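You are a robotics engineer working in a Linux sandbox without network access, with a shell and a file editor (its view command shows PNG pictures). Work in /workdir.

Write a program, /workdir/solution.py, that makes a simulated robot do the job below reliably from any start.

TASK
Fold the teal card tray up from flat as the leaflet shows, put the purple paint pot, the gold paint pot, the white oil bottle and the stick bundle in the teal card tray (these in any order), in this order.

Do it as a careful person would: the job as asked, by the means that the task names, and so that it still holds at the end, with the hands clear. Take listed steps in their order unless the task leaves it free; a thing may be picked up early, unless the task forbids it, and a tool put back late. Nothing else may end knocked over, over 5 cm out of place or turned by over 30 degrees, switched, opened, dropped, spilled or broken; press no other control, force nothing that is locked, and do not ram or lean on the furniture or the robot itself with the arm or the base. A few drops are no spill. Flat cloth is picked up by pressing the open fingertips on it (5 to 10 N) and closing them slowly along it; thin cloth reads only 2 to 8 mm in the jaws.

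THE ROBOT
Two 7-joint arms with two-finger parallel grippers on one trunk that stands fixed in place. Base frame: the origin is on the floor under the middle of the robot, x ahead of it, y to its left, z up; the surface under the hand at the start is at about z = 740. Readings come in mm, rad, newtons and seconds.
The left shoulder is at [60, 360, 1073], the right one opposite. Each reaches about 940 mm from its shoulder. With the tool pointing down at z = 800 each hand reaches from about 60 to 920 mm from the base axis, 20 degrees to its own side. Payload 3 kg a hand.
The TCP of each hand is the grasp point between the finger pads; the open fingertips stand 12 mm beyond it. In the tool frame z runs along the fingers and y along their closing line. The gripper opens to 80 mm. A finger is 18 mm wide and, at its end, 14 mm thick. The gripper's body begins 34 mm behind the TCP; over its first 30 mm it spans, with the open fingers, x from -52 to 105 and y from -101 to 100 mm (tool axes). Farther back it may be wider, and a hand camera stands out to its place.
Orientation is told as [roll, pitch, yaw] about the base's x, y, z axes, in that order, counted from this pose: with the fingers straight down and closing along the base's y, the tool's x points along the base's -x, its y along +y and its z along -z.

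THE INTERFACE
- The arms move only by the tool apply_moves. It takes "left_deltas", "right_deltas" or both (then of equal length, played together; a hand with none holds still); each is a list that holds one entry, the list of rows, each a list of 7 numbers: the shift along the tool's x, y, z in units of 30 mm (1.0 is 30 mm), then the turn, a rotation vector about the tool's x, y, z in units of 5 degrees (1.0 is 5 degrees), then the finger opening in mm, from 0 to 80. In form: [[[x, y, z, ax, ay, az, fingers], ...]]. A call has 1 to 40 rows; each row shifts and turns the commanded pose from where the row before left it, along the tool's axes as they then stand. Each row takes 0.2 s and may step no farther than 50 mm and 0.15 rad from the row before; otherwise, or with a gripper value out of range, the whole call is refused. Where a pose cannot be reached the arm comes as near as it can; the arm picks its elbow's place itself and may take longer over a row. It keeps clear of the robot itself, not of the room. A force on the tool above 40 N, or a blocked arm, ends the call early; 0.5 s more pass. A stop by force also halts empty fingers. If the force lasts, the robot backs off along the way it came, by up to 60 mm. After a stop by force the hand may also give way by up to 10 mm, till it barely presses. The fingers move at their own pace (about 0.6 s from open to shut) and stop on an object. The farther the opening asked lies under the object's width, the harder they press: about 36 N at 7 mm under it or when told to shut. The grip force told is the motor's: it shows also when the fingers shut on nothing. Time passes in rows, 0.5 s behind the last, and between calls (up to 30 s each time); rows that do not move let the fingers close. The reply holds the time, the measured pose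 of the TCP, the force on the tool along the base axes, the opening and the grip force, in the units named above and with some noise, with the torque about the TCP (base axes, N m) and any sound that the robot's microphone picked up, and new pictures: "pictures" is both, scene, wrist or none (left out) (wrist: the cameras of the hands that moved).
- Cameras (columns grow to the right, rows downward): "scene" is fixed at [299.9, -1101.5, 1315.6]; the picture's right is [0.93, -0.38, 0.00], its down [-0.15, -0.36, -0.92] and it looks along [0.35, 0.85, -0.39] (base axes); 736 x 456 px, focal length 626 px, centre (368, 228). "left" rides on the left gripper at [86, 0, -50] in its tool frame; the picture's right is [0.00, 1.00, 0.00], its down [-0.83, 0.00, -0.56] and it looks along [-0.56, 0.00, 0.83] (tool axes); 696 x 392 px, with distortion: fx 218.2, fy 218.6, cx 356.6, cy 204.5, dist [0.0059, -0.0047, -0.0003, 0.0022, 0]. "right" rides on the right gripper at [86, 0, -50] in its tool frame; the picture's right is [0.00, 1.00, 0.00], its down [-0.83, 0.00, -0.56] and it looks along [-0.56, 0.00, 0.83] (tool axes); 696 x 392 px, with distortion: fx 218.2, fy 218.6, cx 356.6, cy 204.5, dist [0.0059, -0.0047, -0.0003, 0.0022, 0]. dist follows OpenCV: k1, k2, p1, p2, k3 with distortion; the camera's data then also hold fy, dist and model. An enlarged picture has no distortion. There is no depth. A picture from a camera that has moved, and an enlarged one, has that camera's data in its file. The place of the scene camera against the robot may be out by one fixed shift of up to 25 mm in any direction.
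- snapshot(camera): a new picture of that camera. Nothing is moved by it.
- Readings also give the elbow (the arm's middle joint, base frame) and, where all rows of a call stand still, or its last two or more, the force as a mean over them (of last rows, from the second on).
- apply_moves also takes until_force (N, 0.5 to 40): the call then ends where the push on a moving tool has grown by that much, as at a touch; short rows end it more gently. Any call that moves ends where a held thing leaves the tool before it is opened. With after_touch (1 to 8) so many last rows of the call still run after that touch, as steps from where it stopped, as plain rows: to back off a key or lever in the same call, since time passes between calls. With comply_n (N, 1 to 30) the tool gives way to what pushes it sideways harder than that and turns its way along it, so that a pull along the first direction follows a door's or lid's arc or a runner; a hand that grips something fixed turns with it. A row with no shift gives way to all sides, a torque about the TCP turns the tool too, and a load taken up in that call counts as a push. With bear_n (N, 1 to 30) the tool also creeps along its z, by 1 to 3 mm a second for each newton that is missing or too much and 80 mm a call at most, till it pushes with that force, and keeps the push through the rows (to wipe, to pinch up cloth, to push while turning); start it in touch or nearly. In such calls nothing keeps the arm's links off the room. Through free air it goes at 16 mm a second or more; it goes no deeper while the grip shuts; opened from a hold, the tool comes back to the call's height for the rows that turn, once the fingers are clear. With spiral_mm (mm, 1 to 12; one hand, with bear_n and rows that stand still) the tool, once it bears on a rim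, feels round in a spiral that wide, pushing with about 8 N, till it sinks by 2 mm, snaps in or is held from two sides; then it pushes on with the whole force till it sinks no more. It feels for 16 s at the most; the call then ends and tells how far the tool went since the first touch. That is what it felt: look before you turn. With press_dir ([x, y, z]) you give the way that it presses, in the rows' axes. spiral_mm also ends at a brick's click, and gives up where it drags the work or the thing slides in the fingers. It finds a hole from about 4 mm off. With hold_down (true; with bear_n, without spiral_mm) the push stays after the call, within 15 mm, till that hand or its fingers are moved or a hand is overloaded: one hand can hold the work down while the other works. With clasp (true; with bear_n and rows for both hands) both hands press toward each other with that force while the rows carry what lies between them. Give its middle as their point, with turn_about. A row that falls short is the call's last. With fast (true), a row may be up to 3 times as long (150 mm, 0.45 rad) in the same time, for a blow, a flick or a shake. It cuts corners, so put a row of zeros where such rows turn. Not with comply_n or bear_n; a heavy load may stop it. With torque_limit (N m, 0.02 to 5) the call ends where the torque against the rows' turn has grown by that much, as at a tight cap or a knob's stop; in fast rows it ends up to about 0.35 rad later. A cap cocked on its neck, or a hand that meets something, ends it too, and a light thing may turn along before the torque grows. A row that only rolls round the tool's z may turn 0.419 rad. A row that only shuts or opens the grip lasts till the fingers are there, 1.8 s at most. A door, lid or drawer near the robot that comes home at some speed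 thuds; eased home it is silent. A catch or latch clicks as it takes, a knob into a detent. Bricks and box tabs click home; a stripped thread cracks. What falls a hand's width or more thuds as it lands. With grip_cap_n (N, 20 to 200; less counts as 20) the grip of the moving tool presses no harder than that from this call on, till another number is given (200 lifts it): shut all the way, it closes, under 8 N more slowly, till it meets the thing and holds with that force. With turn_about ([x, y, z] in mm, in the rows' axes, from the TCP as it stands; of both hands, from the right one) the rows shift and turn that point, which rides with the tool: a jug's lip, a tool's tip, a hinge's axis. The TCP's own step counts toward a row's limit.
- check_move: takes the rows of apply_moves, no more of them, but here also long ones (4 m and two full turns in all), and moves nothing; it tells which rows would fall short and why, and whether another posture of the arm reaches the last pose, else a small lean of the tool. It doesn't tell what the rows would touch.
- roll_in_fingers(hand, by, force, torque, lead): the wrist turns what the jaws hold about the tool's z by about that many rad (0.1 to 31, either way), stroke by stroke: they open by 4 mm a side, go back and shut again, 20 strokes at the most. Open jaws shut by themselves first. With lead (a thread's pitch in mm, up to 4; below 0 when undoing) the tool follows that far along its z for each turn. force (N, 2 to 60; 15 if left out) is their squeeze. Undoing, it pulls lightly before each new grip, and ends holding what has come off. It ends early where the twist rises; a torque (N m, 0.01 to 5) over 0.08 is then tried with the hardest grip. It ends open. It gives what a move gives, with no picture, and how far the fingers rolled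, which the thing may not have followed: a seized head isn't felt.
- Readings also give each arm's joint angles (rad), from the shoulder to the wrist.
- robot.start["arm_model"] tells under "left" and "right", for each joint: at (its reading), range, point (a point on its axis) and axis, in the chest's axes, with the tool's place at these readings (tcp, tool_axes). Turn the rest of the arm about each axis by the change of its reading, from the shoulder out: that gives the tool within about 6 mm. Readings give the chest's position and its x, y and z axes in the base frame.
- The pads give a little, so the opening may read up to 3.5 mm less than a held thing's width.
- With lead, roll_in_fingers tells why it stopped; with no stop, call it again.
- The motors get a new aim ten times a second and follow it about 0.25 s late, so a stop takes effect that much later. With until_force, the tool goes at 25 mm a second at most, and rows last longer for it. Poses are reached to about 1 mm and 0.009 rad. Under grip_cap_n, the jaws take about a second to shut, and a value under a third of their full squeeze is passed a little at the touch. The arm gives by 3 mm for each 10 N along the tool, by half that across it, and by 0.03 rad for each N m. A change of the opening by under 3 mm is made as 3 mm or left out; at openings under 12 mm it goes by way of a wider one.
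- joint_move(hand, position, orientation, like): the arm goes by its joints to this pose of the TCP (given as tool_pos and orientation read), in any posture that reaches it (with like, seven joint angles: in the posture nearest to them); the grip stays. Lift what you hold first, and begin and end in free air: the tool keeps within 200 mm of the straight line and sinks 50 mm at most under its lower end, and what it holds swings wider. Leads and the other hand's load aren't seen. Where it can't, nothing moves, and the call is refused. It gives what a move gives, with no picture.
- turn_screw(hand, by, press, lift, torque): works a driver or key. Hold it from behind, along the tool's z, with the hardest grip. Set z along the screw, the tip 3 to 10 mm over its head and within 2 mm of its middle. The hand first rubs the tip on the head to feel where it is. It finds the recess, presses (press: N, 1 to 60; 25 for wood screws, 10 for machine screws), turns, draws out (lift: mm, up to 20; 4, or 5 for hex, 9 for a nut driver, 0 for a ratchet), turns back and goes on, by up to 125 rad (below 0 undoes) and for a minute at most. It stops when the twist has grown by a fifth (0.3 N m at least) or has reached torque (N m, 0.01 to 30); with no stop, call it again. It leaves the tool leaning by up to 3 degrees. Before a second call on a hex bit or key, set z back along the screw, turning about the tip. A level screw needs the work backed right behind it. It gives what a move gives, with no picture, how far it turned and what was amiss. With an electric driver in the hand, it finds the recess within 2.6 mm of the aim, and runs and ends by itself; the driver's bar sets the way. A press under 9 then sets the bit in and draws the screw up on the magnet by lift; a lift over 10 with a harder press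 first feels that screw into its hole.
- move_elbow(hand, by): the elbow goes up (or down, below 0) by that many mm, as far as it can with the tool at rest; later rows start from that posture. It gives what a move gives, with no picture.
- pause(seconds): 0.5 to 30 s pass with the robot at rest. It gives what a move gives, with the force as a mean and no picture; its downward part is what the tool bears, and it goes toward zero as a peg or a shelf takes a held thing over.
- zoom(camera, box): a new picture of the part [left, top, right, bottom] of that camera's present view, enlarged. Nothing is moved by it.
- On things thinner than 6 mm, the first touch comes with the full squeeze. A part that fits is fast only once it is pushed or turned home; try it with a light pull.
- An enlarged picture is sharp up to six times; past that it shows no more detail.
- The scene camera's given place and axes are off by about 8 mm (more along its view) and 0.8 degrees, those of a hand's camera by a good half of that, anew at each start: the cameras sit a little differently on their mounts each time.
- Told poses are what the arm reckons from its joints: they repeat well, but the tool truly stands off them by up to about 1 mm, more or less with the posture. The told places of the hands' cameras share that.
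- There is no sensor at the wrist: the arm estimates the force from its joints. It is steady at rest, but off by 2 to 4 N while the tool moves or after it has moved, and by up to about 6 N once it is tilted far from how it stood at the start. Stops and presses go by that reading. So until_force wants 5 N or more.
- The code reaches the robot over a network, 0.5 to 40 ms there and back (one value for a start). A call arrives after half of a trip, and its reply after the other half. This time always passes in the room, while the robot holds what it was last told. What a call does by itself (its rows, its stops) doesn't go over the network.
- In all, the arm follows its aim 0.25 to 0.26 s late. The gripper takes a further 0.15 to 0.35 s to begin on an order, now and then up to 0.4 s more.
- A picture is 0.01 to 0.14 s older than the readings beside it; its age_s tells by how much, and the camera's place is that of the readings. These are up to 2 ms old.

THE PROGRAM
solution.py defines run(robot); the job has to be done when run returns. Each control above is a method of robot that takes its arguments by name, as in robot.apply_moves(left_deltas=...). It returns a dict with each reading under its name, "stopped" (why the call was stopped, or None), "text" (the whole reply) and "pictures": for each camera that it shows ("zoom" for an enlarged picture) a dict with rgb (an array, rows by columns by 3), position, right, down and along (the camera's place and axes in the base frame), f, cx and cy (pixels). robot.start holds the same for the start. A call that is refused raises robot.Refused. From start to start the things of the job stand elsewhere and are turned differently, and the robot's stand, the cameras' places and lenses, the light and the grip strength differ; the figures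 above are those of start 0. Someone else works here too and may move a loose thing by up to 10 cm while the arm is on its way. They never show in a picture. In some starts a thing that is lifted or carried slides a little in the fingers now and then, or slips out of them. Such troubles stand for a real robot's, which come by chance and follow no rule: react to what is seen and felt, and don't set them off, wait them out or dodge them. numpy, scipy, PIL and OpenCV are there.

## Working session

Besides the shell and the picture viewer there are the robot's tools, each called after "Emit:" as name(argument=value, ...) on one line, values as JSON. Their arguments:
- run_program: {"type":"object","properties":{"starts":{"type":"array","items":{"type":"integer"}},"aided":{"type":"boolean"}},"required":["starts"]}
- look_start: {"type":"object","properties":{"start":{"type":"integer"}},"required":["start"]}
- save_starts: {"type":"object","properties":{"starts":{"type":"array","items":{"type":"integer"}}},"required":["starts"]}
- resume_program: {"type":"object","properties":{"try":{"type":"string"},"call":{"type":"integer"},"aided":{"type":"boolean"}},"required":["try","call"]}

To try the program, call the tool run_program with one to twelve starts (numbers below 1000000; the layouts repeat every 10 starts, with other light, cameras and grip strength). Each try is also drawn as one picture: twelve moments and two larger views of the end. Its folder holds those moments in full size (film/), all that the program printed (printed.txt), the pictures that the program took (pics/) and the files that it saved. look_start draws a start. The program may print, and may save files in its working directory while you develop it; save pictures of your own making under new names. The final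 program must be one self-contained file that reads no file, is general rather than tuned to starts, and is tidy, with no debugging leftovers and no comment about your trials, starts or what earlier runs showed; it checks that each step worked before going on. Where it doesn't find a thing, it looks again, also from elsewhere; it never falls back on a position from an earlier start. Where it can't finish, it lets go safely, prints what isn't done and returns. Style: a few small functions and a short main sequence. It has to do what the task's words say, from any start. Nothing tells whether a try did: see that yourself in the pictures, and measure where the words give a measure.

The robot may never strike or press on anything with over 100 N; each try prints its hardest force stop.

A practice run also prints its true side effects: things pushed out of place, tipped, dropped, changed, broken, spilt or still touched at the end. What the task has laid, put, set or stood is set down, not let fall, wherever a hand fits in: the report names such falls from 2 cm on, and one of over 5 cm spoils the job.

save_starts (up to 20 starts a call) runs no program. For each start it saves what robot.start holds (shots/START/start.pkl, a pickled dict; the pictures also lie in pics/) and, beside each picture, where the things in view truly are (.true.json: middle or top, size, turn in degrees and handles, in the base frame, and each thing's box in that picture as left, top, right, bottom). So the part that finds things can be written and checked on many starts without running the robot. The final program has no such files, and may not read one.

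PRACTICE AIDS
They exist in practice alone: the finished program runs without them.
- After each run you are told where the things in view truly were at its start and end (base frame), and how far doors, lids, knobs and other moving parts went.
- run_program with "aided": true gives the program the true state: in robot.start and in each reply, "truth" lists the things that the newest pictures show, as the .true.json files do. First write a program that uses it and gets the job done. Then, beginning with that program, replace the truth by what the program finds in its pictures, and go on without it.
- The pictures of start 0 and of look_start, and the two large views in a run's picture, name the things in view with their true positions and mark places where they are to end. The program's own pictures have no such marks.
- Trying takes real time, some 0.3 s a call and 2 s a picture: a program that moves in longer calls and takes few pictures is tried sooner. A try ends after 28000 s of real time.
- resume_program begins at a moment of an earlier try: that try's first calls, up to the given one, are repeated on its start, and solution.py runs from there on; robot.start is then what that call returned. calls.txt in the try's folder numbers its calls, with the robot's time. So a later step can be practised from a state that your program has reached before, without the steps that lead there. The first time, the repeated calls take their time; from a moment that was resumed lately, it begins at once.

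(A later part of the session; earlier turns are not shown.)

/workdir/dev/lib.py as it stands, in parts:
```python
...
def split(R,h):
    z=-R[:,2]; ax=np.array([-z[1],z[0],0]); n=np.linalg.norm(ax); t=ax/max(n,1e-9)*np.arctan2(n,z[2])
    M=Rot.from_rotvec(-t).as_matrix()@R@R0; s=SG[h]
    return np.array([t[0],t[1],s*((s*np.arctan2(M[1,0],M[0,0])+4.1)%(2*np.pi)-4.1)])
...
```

```bash
cd /workdir; dev/pr 032_start1002 | grep -v "seen\|true \[\|touch" | cut -c1-160 | sed -n '2,22p'; python3 - <<'E'
import re,numpy as np
for r in ('032_start1002','032_start1009'):
    last={}; print(r)
    for l in open(f'/workdir/runs/{r}/joints.txt'):
        m=re.match(r'(\S+) (\S+) (\w) \[(.*?)\] \[(.*?)\] \[(.*?)\]',l)
        if not m: continue
        q=np.array(m[5].split(),int); h=m[3]
        if h in last and abs(q[2]-last[h][0][2])>15: print('  <',last[h][1].strip()); print('  >',l.strip())
        last[h]=q,l
E
```

```text
cal [-2.3  1.6  5.4 -0.1  0.2  0.5 -4.8 -2.7  6.6  0.4 -0.7  0.6] station [584.  -43.5   0.5] err [-0.4 -0.1  1. ]  true 0 0 0 0 0 0 0 0 0 0
t52 [615.7 -38.8 -11.3] -2 1 0 0 0 0 0 0 0 0 fit 0.002 err [-1.3  0.2  0.7]  true 0 0 0 0 0 0 0 0 0 0 el 357 -353
t70 [593.  -42.9  -5.2] -1 1 0 0 0 0 0 0 0 0 fit 0.002 err [-1.   0.1  0.8]  true 0 0 0 0 0 0 0 0 0 0 el 357 -353
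t87 [588.3 -43.   -3.3] -2 1 0 0 0 0 0 0 0 0 fit 0.001 err [-0.7  0.   0.7]  true 0 0 0 0 0 0 0 0 0 0 el 357 -345
t131 [594.1 -44.1  -2.8] 79 -0 0 0 0 0 0 0 0 0 fit 0.005 err [ 1.1 -0.1  0.2]  true 82 -99 -1 -1 0 -99 0 0 0 0 el 323 -495
t163 [582.9 -42.7   0.7] 0 81 0 0 0 0 0 0 0 0 fit 0.002 err [-1.1  0.3  0.7]  true 1 82 1 0 -1 -1 0 0 0 0 el 356 -495
t209 [587.8 -43.5   1.4] 81 82 0 0 0 0 0 0 0 0 fit 0.004 err [0.8 0.5 0.4]  true 82 -99 -1 -1 -1 -1 0 0 0 0 el 324 -341
t255 [584.5 -43.2   0.8] 82 82 0 92 0 0 0 0 0 0 fit 0.003 err [-0.5  0.8  0.8]  true 83 82 -1 94 -1 -1 0 0 0 0 el 324 -342
t300 [584.4 -44.    0.8] 81 83 0 92 0 90 0 0 0 0 fit 0.005 err [0.4 1.  0.8]  true 82 82 -1 94 -1 91 0 0 0 0 el 325 -342
t346 [582.9 -42.5   0.7] 83 82 90 92 0 90 0 0 0 0 fit 0.003 err [-0.1  0.5  0.7]  true 83 82 91 94 -1 91 0 0 0 0 el 325 -342
t391 [582.8 -43.8   0.8] 82 83 90 92 94 90 0 0 0 0 fit 0.005 err [-0.2  0.2  0.8]  true 82 82 91 94 94 91 0 0 0 0 el 325 -342
t434 [583.9 -42.2   1.2] 82 83 90 92 94 90 0 44 0 8 fit 0.006 err [-0.1 -0.2  0.2]  true 83 82 91 94 94 91 1 48 0 0 el 330 -342
   t466  heard: click, click
t486 [584.4 -43.3   0.7] 87 91 90 92 94 90 0 90 0 180 fit 0.003 err [ 0.4 -0.3 -0.3]  true 88 90 91 90 94 90 1 90 0 179 el 330 -342
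t532 [583.7 -43.    0.7] 89 91 90 92 94 90 44 90 5 180 fit 0.004 err [-0.3  1.   0.7]  true 90 90 91 90 94 90 46 90 0 179 el 324 -532
   t564  heard: click, click
t583 [584.4 -44.3   1.1] 89 92 90 92 94 90 89 90 180 180 fit 0.002 err [0.4 0.7 0.1]  true 90 90 90 90 90 90 90 90 179 179 el 324 -537
t607 [644.3 -43.3   0.8] 89 91 90 92 94 90 89 90 180 180 fit 0.003 err [0.3 0.7 0.8]  true 90 90 90 90 90 90 90 90 179 179 el 357 -536
   close stick bundle (([ 781.9, -383.7,  747.7]), 7, 0.91) 0 1 0
   watch [644.9 -43.7   1.1] 0.008 0.004 16.6
   down -1.0 [-1.5 -0.3  0.2] 16.6
032_start1002
  < 11.5 get_bearings<get_bearings l [ 691   41 1000] [   5   35   27   83  -17   66 -134] [ 295  298 1289]
  > 17.2 stand_by<get_bearings l [651 135 954] [ 10  20   7 111  16  45   6] [ 240  313 1341]
  < 23.9 get_bearings<get_bearings r [ 691 -138  999] [  -3   27   27   94  -13   61 -142] [ 272 -336 1320]
  > 29.6 stand_by<get_bearings r [ 652 -233  954] [  1  17   7 115  17  47  -2] [ 230 -344 1350]
  < 87.3 stand_by<survey r [ 553 -228  955] [ -5   2  17 135  21  41  -4] [ 152 -344 1385]
  > 91.3 push_wall<fold_wall r [ 471 -177  930] [-30  -9  49 156 -59   4  -8] [  90 -305 1393]
  < 100.8 push_wall<fold_wall r [ 470 -116  715] [  -3   54   37  141 -150   92   67] [ 359 -330 1201]
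  > 108.3 push_wall<fold_wall r [ 544 -120  781] [-32  51  55 122 -66  45 -18] [ 330 -449 1234]
  < 127.2 rise<stand_by r [ 470 -117  880] [ -36   14   65  145 -101   29   31] [ 196 -367 1370]
  > 130.7 stand_by<survey r [ 548 -228  955] [-75  29  86 136 -23  41  27] [ 181 -494 1345]
  < 130.7 stand_by<survey r [ 548 -228  955] [-75  29  86 136 -23  41  27] [ 181 -494 1345]
  > 137.4 come_down<grip_wall r [531 -41 814] [ 19  27  13 127  11  19 113] [ 257 -270 1317]
  < 142.8 turn_round<<lambda> r [532 -40 774] [ 28  32   6 126  22  12 104] [ 264 -237 1295]
  > 151.3 turn_round<<lambda> r [699 -42 786] [ 13  65  24  59 -28  76 -52] [ 361 -251 1136]
  < 163.2 stand_by<survey r [ 542 -227  954] [-15   0  27 137  22  40  -4] [ 145 -343 1388]
  > 167.6 push_wall<fold_wall r [ 469 -183  930] [-41 -15  65 162 -22  -3 -41] [  72 -270 1387]
  < 167.6 push_wall<fold_wall r [ 469 -183  930] [-41 -15  65 162 -22  -3 -41] [  72 -270 1387]
  > 179.1 push_wall<fold_wall r [ 469 -123  715] [  33   41    8  141 -140   75   87] [ 279 -201 1254]
  < 179.1 push_wall<fold_wall r [ 469 -123  715] [  33   41    8  141 -140   75   87] [ 279 -201 1254]
  > 186.6 push_wall<fold_wall r [ 544 -122  780] [ -3  33  26 126 -32  26 -41] [ 296 -338 1298]
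  < 186.6 push_wall<fold_wall r [ 544 -122  780] [ -3  33  26 126 -32  26 -41] [ 296 -338 1298]
  > 200.2 push_wall<fold_wall r [ 484 -122  779] [  31   24   -3  134 -127   17   63] [ 241 -256 1325]
  < 423.2 rise<raise_end l [492 100 880] [  35   12    5  147 -131   56   73] [ 174  266 1364]
  > 430.8 stand_by<survey l [543 141 956] [  0   4  22 133  20  38   6] [ 161  329 1381]
  < 519.7 rise<raise_end r [ 495 -188  880] [  20    7    9  156 -146   56   79] [ 169 -305 1376]
  > 528.6 stand_by<survey r [ 543 -228  954] [-76  37  88 136 -33  44  35] [ 186 -532 1321]
  < 528.6 stand_by<survey r [ 543 -228  954] [-76  37  88 136 -33  44  35] [ 186 -532 1321]
  > 544.5 come_down<roll_end r [ 585 -275  863] [-53  36  62 127 -48  44  41] [ 247 -491 1305]
  < 574.8 rise<seat_tabs r [ 584 -142  879] [-37  39  61 120 -47  49  53] [ 287 -440 1292]
  > 579.9 stand_by<survey r [ 543 -228  955] [-76  39  88 136 -35  45  36] [ 186 -536 1317]
  < 579.9 stand_by<survey r [ 543 -228  955] [-76  39  88 136 -35  45  36] [ 186 -536 1317]
  > 590.3 come_down<grip_wall r [646 -43 814] [-19  64  60  94 -63  61 -29] [ 369 -396 1172]
  < 601.2 rise<release r [705 -42 879] [-15  64  62  80 -58  70 -37] [ 370 -369 1176]
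  > 606.9 stand_by<survey r [ 603 -227  954] [-64  41  78 124 -35  48  33] [ 228 -522 1301]
  < 606.9 stand_by<survey r [ 603 -227  954] [-64  41  78 124 -35  48  33] [ 228 -522 1301]
  > 611.8 two_views<take_stock r [704  -2 939] [ -5  55  53  74 -44  71  49] [ 352 -321 1212]
  < 660.8 stand_by<survey r [ 604 -229  955] [-63  37  77 124 -30  47  30] [ 226 -509 1312]
  > 665.7 two_views<take_stock r [704  -3 939] [ -3  53  50  74 -41  70  48] [ 349 -316 1218]
  < 670.6 two_views<take_stock r [ 750 -300  960] [-35  44  53  88 -38  66  25] [ 307 -455 1263]
  > 676.5 make_room<put_in r [ 600 -350  970] [-71  21  75 125 -27  51  20] [ 179 -463 1358]
  < 709.5 stand_by<survey r [ 605 -232  956] [-61  31  73 125 -22  44  25] [ 217 -483 1329]
  > 717.4 two_views<take_stock r [704  -3 939] [ -2  52  47  74 -38  69  46] [ 346 -310 1221]
  < 722.3 two_views<take_stock r [ 750 -300  960] [-32  41  48  88 -33  64  23] [ 306 -443 1271]
  > 728.1 make_room<put_in r [ 600 -350  971] [-64  14  67 126 -18  48  14] [ 176 -429 1370]
  < 758.5 stand_by<survey r [ 604 -229  955] [-56  25  68 125 -12  42  18] [ 213 -452 1345]
  > 766.0 two_views<take_stock r [703  -3 939] [  0  49  41  75 -33  67  44] [ 339 -301 1231]
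  < 809.1 rise<stand_by r [682 -45 879] [ -4  46  39  89 -34  56  44] [ 337 -330 1242]
  > 811.5 stand_by<survey r [ 603 -230  954] [-55  24  67 125 -11  42  17] [ 211 -447 1348]
  < 811.5 stand_by<survey r [ 603 -230  954] [-55  24  67 125 -11  42  17] [ 211 -447 1348]
  > 816.3 two_views<take_stock r [703  -3 939] [  0  48  41  75 -32  66  44] [ 339 -302 1233]
032_start1009
  < 14.6 get_bearings<get_bearings l [731   7 999] [  11   46   27   62  -20   74 -133] [ 328  267 1235]
  > 20.4 stand_by<get_bearings l [691 102 954] [13 27  6 99 14 48 10] [ 270  299 1314]
  < 27.0 get_bearings<get_bearings r [ 731 -173 1000] [  -6   33   28   86  -16   64 -145] [ 295 -348 1298]
  > 32.8 stand_by<get_bearings r [ 691 -268  955] [ -1  22   6 106  15  50  -4] [ 256 -353 1334]
  < 78.0 stand_by<survey r [ 564 -233  954] [ 10   3   0 133  22  41  -5] [ 160 -341 1383]
  > 82.3 push_wall<fold_wall r [ 469 -182  929] [ -8  -6  24 155 -74   5   0] [ 104 -331 1395]
  < 99.3 push_wall<fold_wall r [ 542 -121  780] [-13  37  36 125 -44  31 -33] [ 308 -371 1284]
  > 112.7 push_wall<fold_wall r [ 484 -122  778] [   6   26   20  136 -124   26   52] [ 264 -308 1322]
  < 133.5 turn_round<<lambda> r [526 -44 772] [ 24  32   9 127  17  12 104] [ 271 -249 1296]
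  > 142.1 turn_round<<lambda> r [700 -47 785] [ 11  66  27  58 -29  77 -47] [ 365 -259 1133]
  < 155.0 stand_by<survey r [ 545 -226  953] [-20   1  32 137  21  40  -4] [ 148 -345 1387]
  > 159.2 push_wall<fold_wall r [ 470 -183  928] [-42 -15  67 162 -18  -4 -45] [  72 -268 1386]
  < 159.2 push_wall<fold_wall r [ 470 -183  928] [-42 -15  67 162 -18  -4 -45] [  72 -268 1386]
  > 171.1 push_wall<fold_wall r [ 469 -123  715] [  34   41    7  141 -139   75   87] [ 278 -199 1255]
  < 171.1 push_wall<fold_wall r [ 469 -123  715] [  34   41    7  141 -139   75   87] [ 278 -199 1255]
  > 178.7 push_wall<fold_wall r [ 544 -121  779] [ -2  33  25 126 -32  26 -42] [ 295 -334 1297]
  < 178.7 push_wall<fold_wall r [ 544 -121  779] [ -2  33  25 126 -32  26 -42] [ 295 -334 1297]
  > 192.1 push_wall<fold_wall r [ 486 -123  778] [  29   25   -1  134 -128   18   62] [ 242 -260 1323]
  < 415.9 rise<raise_end l [493 104 879] [  36   12    4  148 -132   56   73] [ 175  267 1363]
  > 423.9 stand_by<survey l [543 145 955] [  0   4  22 133  20  38   5] [ 161  330 1381]
  < 515.6 rise<raise_end r [ 496 -187  878] [  17    7   11  155 -145   56   78] [ 171 -305 1375]
  > 524.5 stand_by<survey r [ 544 -226  953] [-75  42  88 135 -39  47  39] [ 192 -548 1305]
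  < 524.5 stand_by<survey r [ 544 -226  953] [-75  42  88 135 -39  47  39] [ 192 -548 1305]
  > 540.6 come_down<roll_end r [ 585 -268  866] [-55  39  65 127 -51  47  44] [ 249 -505 1296]
  < 571.8 rise<seat_tabs r [ 585 -139  878] [-38  41  64 119 -50  51  55] [ 293 -450 1284]
  > 577.1 stand_by<survey r [ 544 -227  953] [-76  42  88 135 -39  46  39] [ 191 -549 1303]
  < 577.1 stand_by<survey r [ 544 -227  953] [-76  42  88 135 -39  46  39] [ 191 -549 1303]
  > 587.6 come_down<grip_wall r [647 -41 813] [-20  66  61  94 -64  62 -28] [ 371 -397 1166]
  < 603.9 stand_by<survey r [ 604 -226  952] [-64  44  79 123 -38  49  36] [ 231 -534 1289]
  > 608.7 two_views<take_stock r [705   0 938] [ -6  57  55  72 -46  73  50] [ 356 -322 1204]
  < 657.5 stand_by<survey r [ 604 -227  954] [-63  40  78 124 -34  48  33] [ 228 -520 1302]
  > 662.2 two_views<take_stock r [703   0 939] [ -4  55  52  73 -43  71  49] [ 353 -319 1212]
  < 667.1 two_views<take_stock r [ 749 -300  959] [-37  46  55  88 -40  67  26] [ 308 -463 1257]
  > 672.8 make_room<put_in r [ 599 -350  969] [-73  24  77 125 -30  52  22] [ 179 -478 1353]
  < 704.8 stand_by<survey r [ 605 -229  955] [-62  35  75 124 -26  45  28] [ 223 -498 1319]
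  > 713.4 two_views<take_stock r [706  -1 939] [ -2  53  49  73 -40  70  47] [ 349 -312 1217]
  < 719.0 two_views<take_stock r [ 750 -301  959] [-34  44  51  88 -37  65  25] [ 308 -451 1263]
  > 724.9 make_room<put_in r [ 599 -350  969] [-68  17  71 126 -22  49  17] [ 178 -444 1366]
  < 757.0 stand_by<survey r [ 605 -226  955] [-57  28  70 125 -17  43  22] [ 218 -465 1339]
  > 764.5 two_views<take_stock r [706  -1 939] [  0  50  43  73 -35  68  45] [ 343 -302 1226]
  < 806.9 rise<stand_by r [684 -42 880] [ -6  48  42  88 -36  57  46] [ 340 -334 1237]
  > 809.2 stand_by<survey r [ 604 -226  955] [-57  27  70 125 -15  43  21] [ 217 -460 1341]
  < 809.2 stand_by<survey r [ 604 -226  955] [-57  27  70 125 -15  43  21] [ 217 -460 1341]
  > 814.1 two_views<take_stock r [706   0 939] [  0  50  42  73 -34  68  45] [ 343 -300 1225]
```

```bash
cd /workdir/dev; ls . src; wc -l src/*; cat mk2; cat src/1_head.py src/2_tray.py
```

```text
.:
dbg.py
e1.py
e10.py
e11.py
e12.py
e13.py
e2.py
e3.py
e4.py
e5.py
e6.py
e7.py
e8.py
e9.py
k1.py
kin.py
lib.py
mk
mk2
mont
pr
resume_load.py
src
src_026
st.py
t0.py
t1.py
t10.py
t11.py
t12.py
t13.py
t2.py
t3.py
t4.py
t5.py
t6.py
t7.py
t8.py
t9.py
x1.py

src:
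1_head.py
2_tray.py
3_see.py
4_items.py
5_arms.py
6_job.py
7_load.py
8_run.py
   44 src/1_head.py
   73 src/2_tray.py
  205 src/3_see.py
   97 src/4_items.py
   98 src/5_arms.py
  327 src/6_job.py
  149 src/7_load.py
    9 src/8_run.py
 1002 total
#!/bin/bash
cd /workdir/dev; cat src/*.py "$@" > ../solution.py; python3 -m py_compile ../solution.py
"""Fold the roll-end card tray up from its flat blank, then load it.

The blank is slid to the table's edge so that a finger can get under its flaps. One hand
holds it while the other over-bends each crease, as card springs back. After every step a
model of the tray is fitted to the hand cameras' pictures to tell where it is and how far
each crease is folded. Lengths are in mm and angles in degrees.
"""
import contextlib
import itertools
from dataclasses import dataclass
from typing import Callable

import cv2
import numpy as np
from scipy.spatial.transform import Rotation

TABLE = 740.0
X, Y, UP = np.eye(3)
SIDE = {"left": 1, "right": -1}
OTHER = {"left": "right", "right": "left"}
NEAR, FAR = -1, 1

# The blank: half sizes between creases, then the panels' lengths.
CARD, HALF_WIDTH, HALF_LENGTH, EAR_CREASE = 3.0, 61.5, 98.0, 94.5
WALL, OUTER, TOP, INNER = 52.6, 53.0, 7.0, 52.2
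EAR = [(2, 0), (50.5, 0), (48.5, 33.5), (35, 58), (6, 58), (2, 54)]


class Trouble(Exception):
    """A step went wrong; it may be tried again after a new look."""


class GiveUp(Exception):
    """A step could not be done."""


def rot(axis, degrees):
    return Rotation.from_rotvec(axis * degrees, degrees=True).as_matrix()


def heading(degrees):
    return np.array([np.cos(np.radians(degrees)), np.sin(np.radians(degrees))])


# ---------------------------------------------------------------- the tray

class Tray:
    """Place and crease angles of the tray. Its axes run across (away from the robot), along
    (to the left) and up. Creases are named (kind, across side, along side)."""

    CREASES = ([("wall", a, 0) for a in (-1, 1)]
               + [("ear", a, s) for a in (-1, 1) for s in (-1, 1)]
               + [(kind, 0, s) for kind in ("end", "roll") for s in (-1, 1)])

    def __init__(self, centre, yaw, angles=None):
        self.centre, self.yaw = np.array(centre[:2], float), yaw
        self.angles = dict.fromkeys(self.CREASES, 0.0) | (angles or {})
        self.axes = rot(UP, yaw)

    def at(self, across, along, up):
        return np.r_[self.centre, TABLE] + self.axes @ [across, along, up]

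    def local(self, point):
        return (point - self.at(0, 0, 0)) @ self.axes

    def moved(self, centre, yaw):
        return Tray(centre, yaw, self.angles)

    def folded(self, angles):
        return Tray(self.centre, self.yaw, self.angles | angles)

    def reversed(self):
        return Tray(self.centre, self.yaw, {(k, -a, -s): v for (k, a, s), v in self.angles.items()})

    def closed(self, s):
        return self.angles["end", 0, s] > 78 and self.angles["roll", 0, s] > 160

    def numbers(self):
        return np.r_[self.centre, self.yaw, [self.angles[c] for c in self.CREASES]]

    @classmethod
    def of(cls, numbers):
        return cls(numbers[:2], numbers[2], dict(zip(cls.CREASES, numbers[3:])))

    def panels(self):
        """(origin, two axes, outline, bare top edges) of every panel, in the tray's axes."""
        def box(length, half, far_half):
            return [(0, -half), (length, -far_half), (length, far_half), (0, half)]

        middle = CARD / 2 * UP
        yield middle - HALF_WIDTH * X, X, Y, box(2 * HALF_WIDTH, HALF_LENGTH, HALF_LENGTH), []
        for a in (-1, 1):
            cos, sin = heading(self.angles["wall", a, 0])
            crease, rise, inward = middle + a * HALF_WIDTH * X, a * cos * X + sin * UP, cos * UP - a * sin * X
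            yield crease, rise, Y, box(WALL, EAR_CREASE, EAR_CREASE), [1] if sin > 0.7 else []
            for s in (-1, 1):
                bare = sin > 0.7 and self.angles["roll", 0, s] < 60
                out = heading(self.angles["ear", a, s]) @ [s * Y, inward]
                yield crease + s * EAR_CREASE * Y, rise, out, EAR, [1, 2] if bare else []
        for s in (-1, 1):
            crease, angle = middle + s * HALF_LENGTH * Y, self.angles["end", 0, s]
            for length, *halves in ((OUTER, 61.5, 61.5), (TOP, 61.5, 57.5), (INNER, 57.5, 54.5)):
                out = heading(angle) @ [s * Y, UP]
                yield crease, out, X, box(length, *halves), []
                crease, angle = crease + length * out, angle + self.angles["roll", 0, s] / 2

    def surfaces(self):
        """The teal faces and the bare cut edges that show from above, as polygons."""
        faces, edges, base = [], [], self.at(0, 0, 0)
        for origin, u, v, outline, bare in self.panels():
            sheet, lift = origin + np.array(outline) @ [u, v], CARD / 2 * np.cross(u, v)
            front, back = (base + (sheet + d) @ self.axes.T for d in (lift, -lift))
            faces += [front, back]
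            edges += [np.array([front[i], front[i + 1], back[i + 1], back[i]]) for i in bare]
        return faces, edges
```

```bash
cd /workdir/dev; cat src/3_see.py src/4_items.py
```

```text
# ---------------------------------------------------------------- seeing

class View:
    """A hand camera's picture. `mount` corrects the camera's told place: a shift and a turn."""

    CLEAR_ROWS = 275  # the fingers fill the rows below

    def __init__(self, picture, mount):
        self.picture, self.mount = picture, mount
        rgb = picture["rgb"][:self.CLEAR_ROWS].astype(np.float32)
        light, spread = rgb.mean(2), np.ptp(rgb, axis=2)
        grey = rgb[(spread < 0.3 * light) & (light >= np.percentile(light, 60))]
        self.white = np.median(grey, 0) if len(grey) else np.full(3, 160.0)
        self.rgb = (rgb / self.white).astype(np.float32)

    def camera(self):
        axes = np.array([self.picture[k] for k in ("right", "down", "along")])
        turn = Rotation.from_rotvec(self.mount[3:], degrees=True).as_matrix()
        return self.picture["position"] + self.mount[:3] @ axes, turn @ axes

    def project(self, points):
        p, (eye, axes) = self.picture, self.camera()
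        local = (points - eye) @ axes.T
        x, y = (np.clip(local[..., i] / np.maximum(local[..., 2], 1), -2.2, 2.2) for i in (0, 1))
        k1, k2, p1, p2, k3 = p.get("dist", np.zeros(5))
        r = np.minimum(x * x + y * y, 3.6)
        x, y = x * k + 2 * p1 * x * y + p2 * (r + 2 * x * x), y * k + p1 * (r + 2 * y * y) + 2 * p2 * x * y
        return np.stack([x * p["f"] + p["cx"], y * p.get("fy", p["f"]) + p["cy"]], -1) - 0.5

    def plan(self, image, xs, ys, z):
        """The image as a map of the level z, with rows xs and columns ys; NaN where unseen."""
        grid = np.stack(np.broadcast_arrays(xs[:, None], ys[None, :], z), -1)
        return cv2.remap(image, self.project(grid).astype(np.float32), None, cv2.INTER_LINEAR,
                         borderValue=[np.nan] * 3)

    def tealness(self, window=1):
        """Measured against the darkest pixel of a window, it is linear across the card's edges."""
        cyan = self.rgb[..., 1:].mean(2)
        return (cyan - self.rgb[..., 0]) / (cv2.erode(cyan, np.ones((window, window))) + 0.06)


def largest_patch(mask):
    _, labels, stats, _ = cv2.connectedComponentsWithStats(mask.astype(np.uint8))
    return labels == 1 + np.argmax(stats[1:, cv2.CC_STAT_AREA]) if len(stats) > 1 else mask


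class Silhouette:
    """The card as one view shows it, to be compared with drawings of the model."""

    FINE = 3

    def __init__(self, view, closed=False):
        self.view, self.closed, teal = view, closed, view.tealness()
        rough, link = cv2.GaussianBlur(teal, None, 1.5) > 0.22, np.ones((19, 19) if closed else (7, 7))
        rough = cv2.morphologyEx(rough.astype(np.uint8), cv2.MORPH_OPEN, np.ones((3, 3)))
        patch = largest_patch(cv2.morphologyEx(rough, cv2.MORPH_CLOSE, link))
        if patch.sum() < 2000:
            raise Trouble("the tray is not in sight")
        soft = np.clip(view.tealness(5) / np.percentile(teal[patch], 35) * 1.4 - 0.2, 0, 1)
        soft *= cv2.dilate(patch.astype(np.uint8), np.ones((7, 7)))
        if closed:  # whatever stands in the tray or hangs over it leaves no hole
            hull = cv2.fillConvexPoly(np.zeros_like(soft), cv2.convexHull(cv2.findNonZero(patch.astype(np.uint8))), 1)
            soft = np.maximum(soft, cv2.erode(hull, np.ones((5, 5))))
        x, y, w, h = cv2.boundingRect(patch.astype(np.uint8))
        self.corner = np.maximum([x - 40, y - 40], 0)
        self.seen = soft[self.corner[1]:y + h + 40, self.corner[0]:x + w + 40].astype(np.float32)
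        self.patch = patch

    def draw(self, surfaces):
        height, width = self.seen.shape
        faces, edges = np.zeros((2, height * self.FINE, width * self.FINE), np.uint8)
        for canvas, polygons in zip((faces, edges), surfaces):
            if polygons:
                pixels = (self.view.project(np.vstack(polygons)) - self.corner + 0.5) * self.FINE - 0.5
                corners = np.int32(np.round(pixels * 16))
                for outline in np.split(corners, np.cumsum([len(p) for p in polygons])[:-1]):
                    cv2.fillConvexPoly(canvas, outline, 255, shift=4)
        if self.closed:
            edges &= ~cv2.erode(faces, np.ones((7 * self.FINE, 7 * self.FINE)))
        return cv2.resize(faces & ~edges, (width, height), interpolation=cv2.INTER_AREA) / np.float32(255)

    def mismatch(self, surfaces, blur):
        thin = int(blur)
        return cv2.GaussianBlur(self.draw(surfaces) - self.seen, None, blur)[::thin, ::thin].ravel() * thin

    def centre(self):
        xs, ys = np.arange(400.0, 1000, 4), np.arange(-560.0, 560, 4)
        rows, columns = np.nonzero(self.view.plan(self.patch.astype(np.float32), xs, ys, TABLE + 10) > 0.5)
        if not len(rows):
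            raise Trouble("the tray is not on the table")
        return np.array([xs[rows].mean(), ys[columns].mean()])


def mismatch(shapes, tray, blur):
    surfaces = tray.surfaces()
    return np.concatenate([shape.mismatch(surfaces, blur) for shape in shapes])


def misfit(shapes, tray, blur=2):
    """The share of the card's picture that the model does not explain."""
    return np.sum(mismatch(shapes, tray, blur) ** 2) / sum(shape.seen.sum() for shape in shapes)


def solve(residual, guess, step, spread, rounds):
    """Gauss-Newton. Each unknown is drawn to its guess within its spread; no spread fixes it."""
    x, free = guess.copy(), np.flatnonzero(spread)
    pull = 2 / spread[free] ** 2
    for _ in range(rounds):
        slopes = np.array([(residual(x + d) - residual(x - d)) / (2 * step[i])
                           for i, d in zip(free, np.diag(step)[free])])
        change = np.linalg.solve(slopes @ slopes.T + np.diag(pull), slopes @ residual(x) + pull * (x - guess)[free])
        x[free] -= change
        if np.all(abs(change) < 0.15 * step[free]):
            break
    return x


def refine(shapes, tray, blur, loose=()):
    step, spread = np.r_[1, 1, 0.4, [2] * 10] * blur / 2, np.r_[99, 99, 99, [4 * (c in loose) for c in Tray.CREASES]]
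    return Tray.of(solve(lambda x: mismatch(shapes, Tray.of(x), blur), tray.numbers(), step, spread, 8))


def variants(tray, crease):
    """The tray with this crease at every angle; an end flap also with every roll."""
    kind, _, s = crease
    if kind != "end":
        return [tray.folded({crease: angle}) for angle in range(0, 111, 6)]
    return [tray.folded({crease: end, ("roll", 0, s): roll}) for end in range(0, 91, 10) for roll in range(0, 181, 15)]


def best_of(shapes, trays, blur):
    return refine(shapes, min(trays, key=lambda tray: misfit(shapes, tray, blur)), blur)


def fit_place(shapes, expected):
    centre = np.mean([shape.centre() for shape in shapes], 0)
    tray = best_of(shapes, [expected] + [expected.moved(centre, yaw) for yaw in range(-90, 90, 10)], 8)
    return refine(shapes, tray, 3)


def fit_tray(shapes, expected, doubtful=()):
    """Fit the model to the silhouettes; a crease in doubt keeps its angle unless another is clearly better."""
    tray = fit_place(shapes, expected)
    for creases in (doubtful, [c for c in Tray.CREASES if c[0] != "roll"]):
        for blur in (4, 2):
            for crease in creases:
                tray, other = refine(shapes, tray, blur), best_of(shapes, variants(tray, crease), blur)
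                tray = other if misfit(shapes, other, blur) < 0.75 * misfit(shapes, tray, blur) else tray
        walls, rolls = Tray.CREASES[:2], [("roll", 0, s) for kind, _, s in creases if kind == "end"]
        tray = refine(shapes, tray, 1.2, [*walls, *creases, *rolls])
        if misfit(shapes, tray) < 0.012:
            break
    if misfit(shapes, tray) > 0.04:
        raise Trouble("the card does not look like the tray")
    return tray


def fit_mounts(shapes, tray, mounts):
    """Correct both cameras' mounts in place from several views of the flat blank."""
    def residual(x):
        mounts[:] = x[3:].reshape(mounts.shape)
        return mismatch(shapes, tray.moved(x[:2], x[2]), blur)

    x = np.r_[tray.centre, tray.yaw, np.zeros(12)]
    step, spread = np.r_[1, 1, 0.4, ([1] * 3 + [0.25] * 3) * 2], np.r_[99, 99, 99, ([4] * 3 + [0.5] * 3) * 2]
    for blur in (5, 1.5):
        x = solve(residual, x, step * blur / 2, spread, 8)
    residual(x)
    return tray.moved(x[:2], x[2])


def table_edge(views, tray):
    """The x of the table's near edge as a line in y: where the bright top first ends."""
    xs, ys, found = np.arange(tray.centre[0], 400, -1), np.arange(-400.0, 401, 10), []
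    for view in views:
        plan = view.plan(view.rgb, xs, ys, TABLE)
        light = cv2.blur(plan.mean(2), (1, 3))
        drop = np.nan_to_num((light[:-6] - light[6:]) / (light[:-6] + 0.05))
        plain = np.ptp(plan, axis=2)[:-6] < 0.2 * light[:-6]
        top = cv2.erode((plain & (light[:-6] > 0.45)).astype(np.uint8), np.ones((9, 1)), anchor=(0, 8))
        for column, y in enumerate(ys):
            for row in np.flatnonzero(top[:, column] * drop[:, column] > 0.25)[:1]:
                found.append((y, xs[row + np.argmax(drop[row:row + 5, column]) + 3]))
    if len(found) < 25:
        raise Trouble("the table's edge is not in sight")
    y, x = np.array(found).T
    lines = [np.polyfit(y[[i, j]], x[[i, j]], 1) for i in range(0, len(y), 3) for j in range(0, i, 3) if abs(y[i] - y[j]) > 150]
    on_line = max((abs(np.polyval(line, y) - x) < 3 for line in lines if abs(line[0]) < 0.3), key=np.sum)
    return np.polyfit(y[on_line], x[on_line], 1)


def free_lane(views, tray, edge):
    """The y midway between whatever stands left and right of the blank near the table's edge."""
    xs, ys = np.arange(edge + 15, edge + 230, 3), np.arange(-480.0, 481, 3)
    taken = np.zeros(len(ys), bool)
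    for view in views:
        red, _, blue = np.moveaxis(view.plan(view.rgb, xs, ys, TABLE + 9), 2, 0)
        warm = (red - blue > 0.25 * red).astype(np.uint8)
        taken |= cv2.morphologyEx(warm, cv2.MORPH_OPEN, np.ones((5, 4))).any(0)
    left = min(ys[taken & (ys > tray.centre[1] + 100)], default=300)
    right = max(ys[taken & (ys < tray.centre[1] - 100)], default=-300)
    return np.clip((left + right) / 2, -70, 70)


# ---------------------------------------------------------------- the things to put in

BOARD = 9.0


@dataclass(frozen=True)
class Item:
    name: str
    size: tuple       # length, width, height
    colour: Callable  # picks out the pixels of the item's mark: its band, lid or cap
    radius: float     # of a disc that the mark covers
    mark: tuple       # height of the mark over the item's foot, seen from above and from beside
    grip: float       # height of the TCP over the item's foot
    place: tuple      # in the tray: across, along

    @property
    def long(self):
        return self.size[0] > self.size[1]


@dataclass
class Sighting:
    foot: np.ndarray
    yaw: float
    score: float


def purple(r, g, b):
    return (b - g > 0.14) & (r - g > 0.03) & (b > r)


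def gold(r, g, b):
    return (r - b > 0.22) & (g - b > 0.12) & (r > 0.9 * g)


def magenta(r, g, b):
    return (r - g > 0.18) & (b - g > 0.03) & (r > b)


def black(r, g, b):
    return (np.maximum(g, b) < 0.33) & (r < 0.33) & (r > 0.65 * g)


def grey(r, g, b):
    return (np.ptp([r, g, b], axis=0) < 0.28 * g) & (g > 0.3)


ITEMS = [Item("stick bundle", (150, 18, 21), magenta, 8, (21, 15), 22, (7, 0)),
         Item("purple paint pot", (46, 46, 44), purple, 14, (44, 44), 36, (-31, -37)),
         Item("gold paint pot", (46, 46, 44), gold, 14, (44, 44), 36, (-31, 37)),
         Item("white oil bottle", (32, 32, 64), black, 6, (48, 47), 36, (38, 0))]


def likeness(plan, item):
    """The small patches in the mark's colour, and how well each place matches the mark in its rim."""
    def share(mask, inner, outer):
        span = np.hypot(*np.mgrid[-24:25, -24:25])
        ring = (span >= inner) & (span <= outer)
        return cv2.filter2D(mask.astype(np.float32), -1, ring / ring.sum())

    colours, r = np.moveaxis(plan, 2, 0), item.radius
    mask = cv2.morphologyEx(item.colour(*colours).astype(np.uint8), cv2.MORPH_OPEN, np.ones((5, 5)))
    _, labels, stats, _ = cv2.connectedComponentsWithStats(mask)
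    mask = (mask > 0) & (stats[:, 2:4].max(1) < (90 if item.long else 45))[labels]
    rim = 1 if item.long else 0.5 + 0.5 * share(grey(*colours), r + 3, r + 8)
    return mask, cv2.dilate(share(mask, 0, r) * rim, np.ones((7, 7)))


def meeting(eyes, points):
    """Where the sight lines from the eyes through the points come closest."""
    lines = [(point - eye) / np.linalg.norm(point - eye) for eye, point in zip(eyes, points)]
    off = [np.eye(3) - np.outer(line, line) for line in lines]
    return np.linalg.solve(sum(off), sum(m @ eye for m, eye in zip(off, eyes)))


def locate(views, item, middle, reach):
    """The item standing within reach of the middle, where both views show its mark; or None."""
    xs, ys = (np.arange(m - r, m + r) for m, r in zip(middle, np.broadcast_to(reach, 2)))
    level = TABLE + BOARD / 2 + item.mark[1]
    masks, scores = zip(*(likeness(view.plan(view.rgb, xs, ys, level), item) for view in views))
    score = np.min(scores, 0)
    row, column = np.unravel_index(np.argmax(score), score.shape)
    if score[row, column] < 0.55:
        return None
    near = np.hypot(xs[:, None] - xs[row], ys - ys[column]) < (50 if item.long else 26)
    patches = [np.argwhere(largest_patch(mask & near)) + [xs[0], ys[0]] for mask in masks]
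    eyes, marks = [view.camera()[0] for view in views], [np.r_[patch.mean(0), level] for patch in patches]
    height = meeting(eyes, marks)[2] - item.mark[1]
    if abs(height - TABLE - BOARD / 2) > 14:
        return None
    height = np.clip(height, TABLE, TABLE + BOARD)
    top = eyes[1] + (marks[1] - eyes[1]) * (height + item.mark[0] - eyes[1][2]) / (level - eyes[1][2])
    (xx, xy), (_, yy) = np.cov(patches[1].T)
    merit = score[row, column] - np.linalg.norm(top - eyes[1]) / 2000
    return Sighting(np.r_[top[:2], height], np.degrees(np.arctan2(2 * xy, xx - yy) / 2), merit)
```

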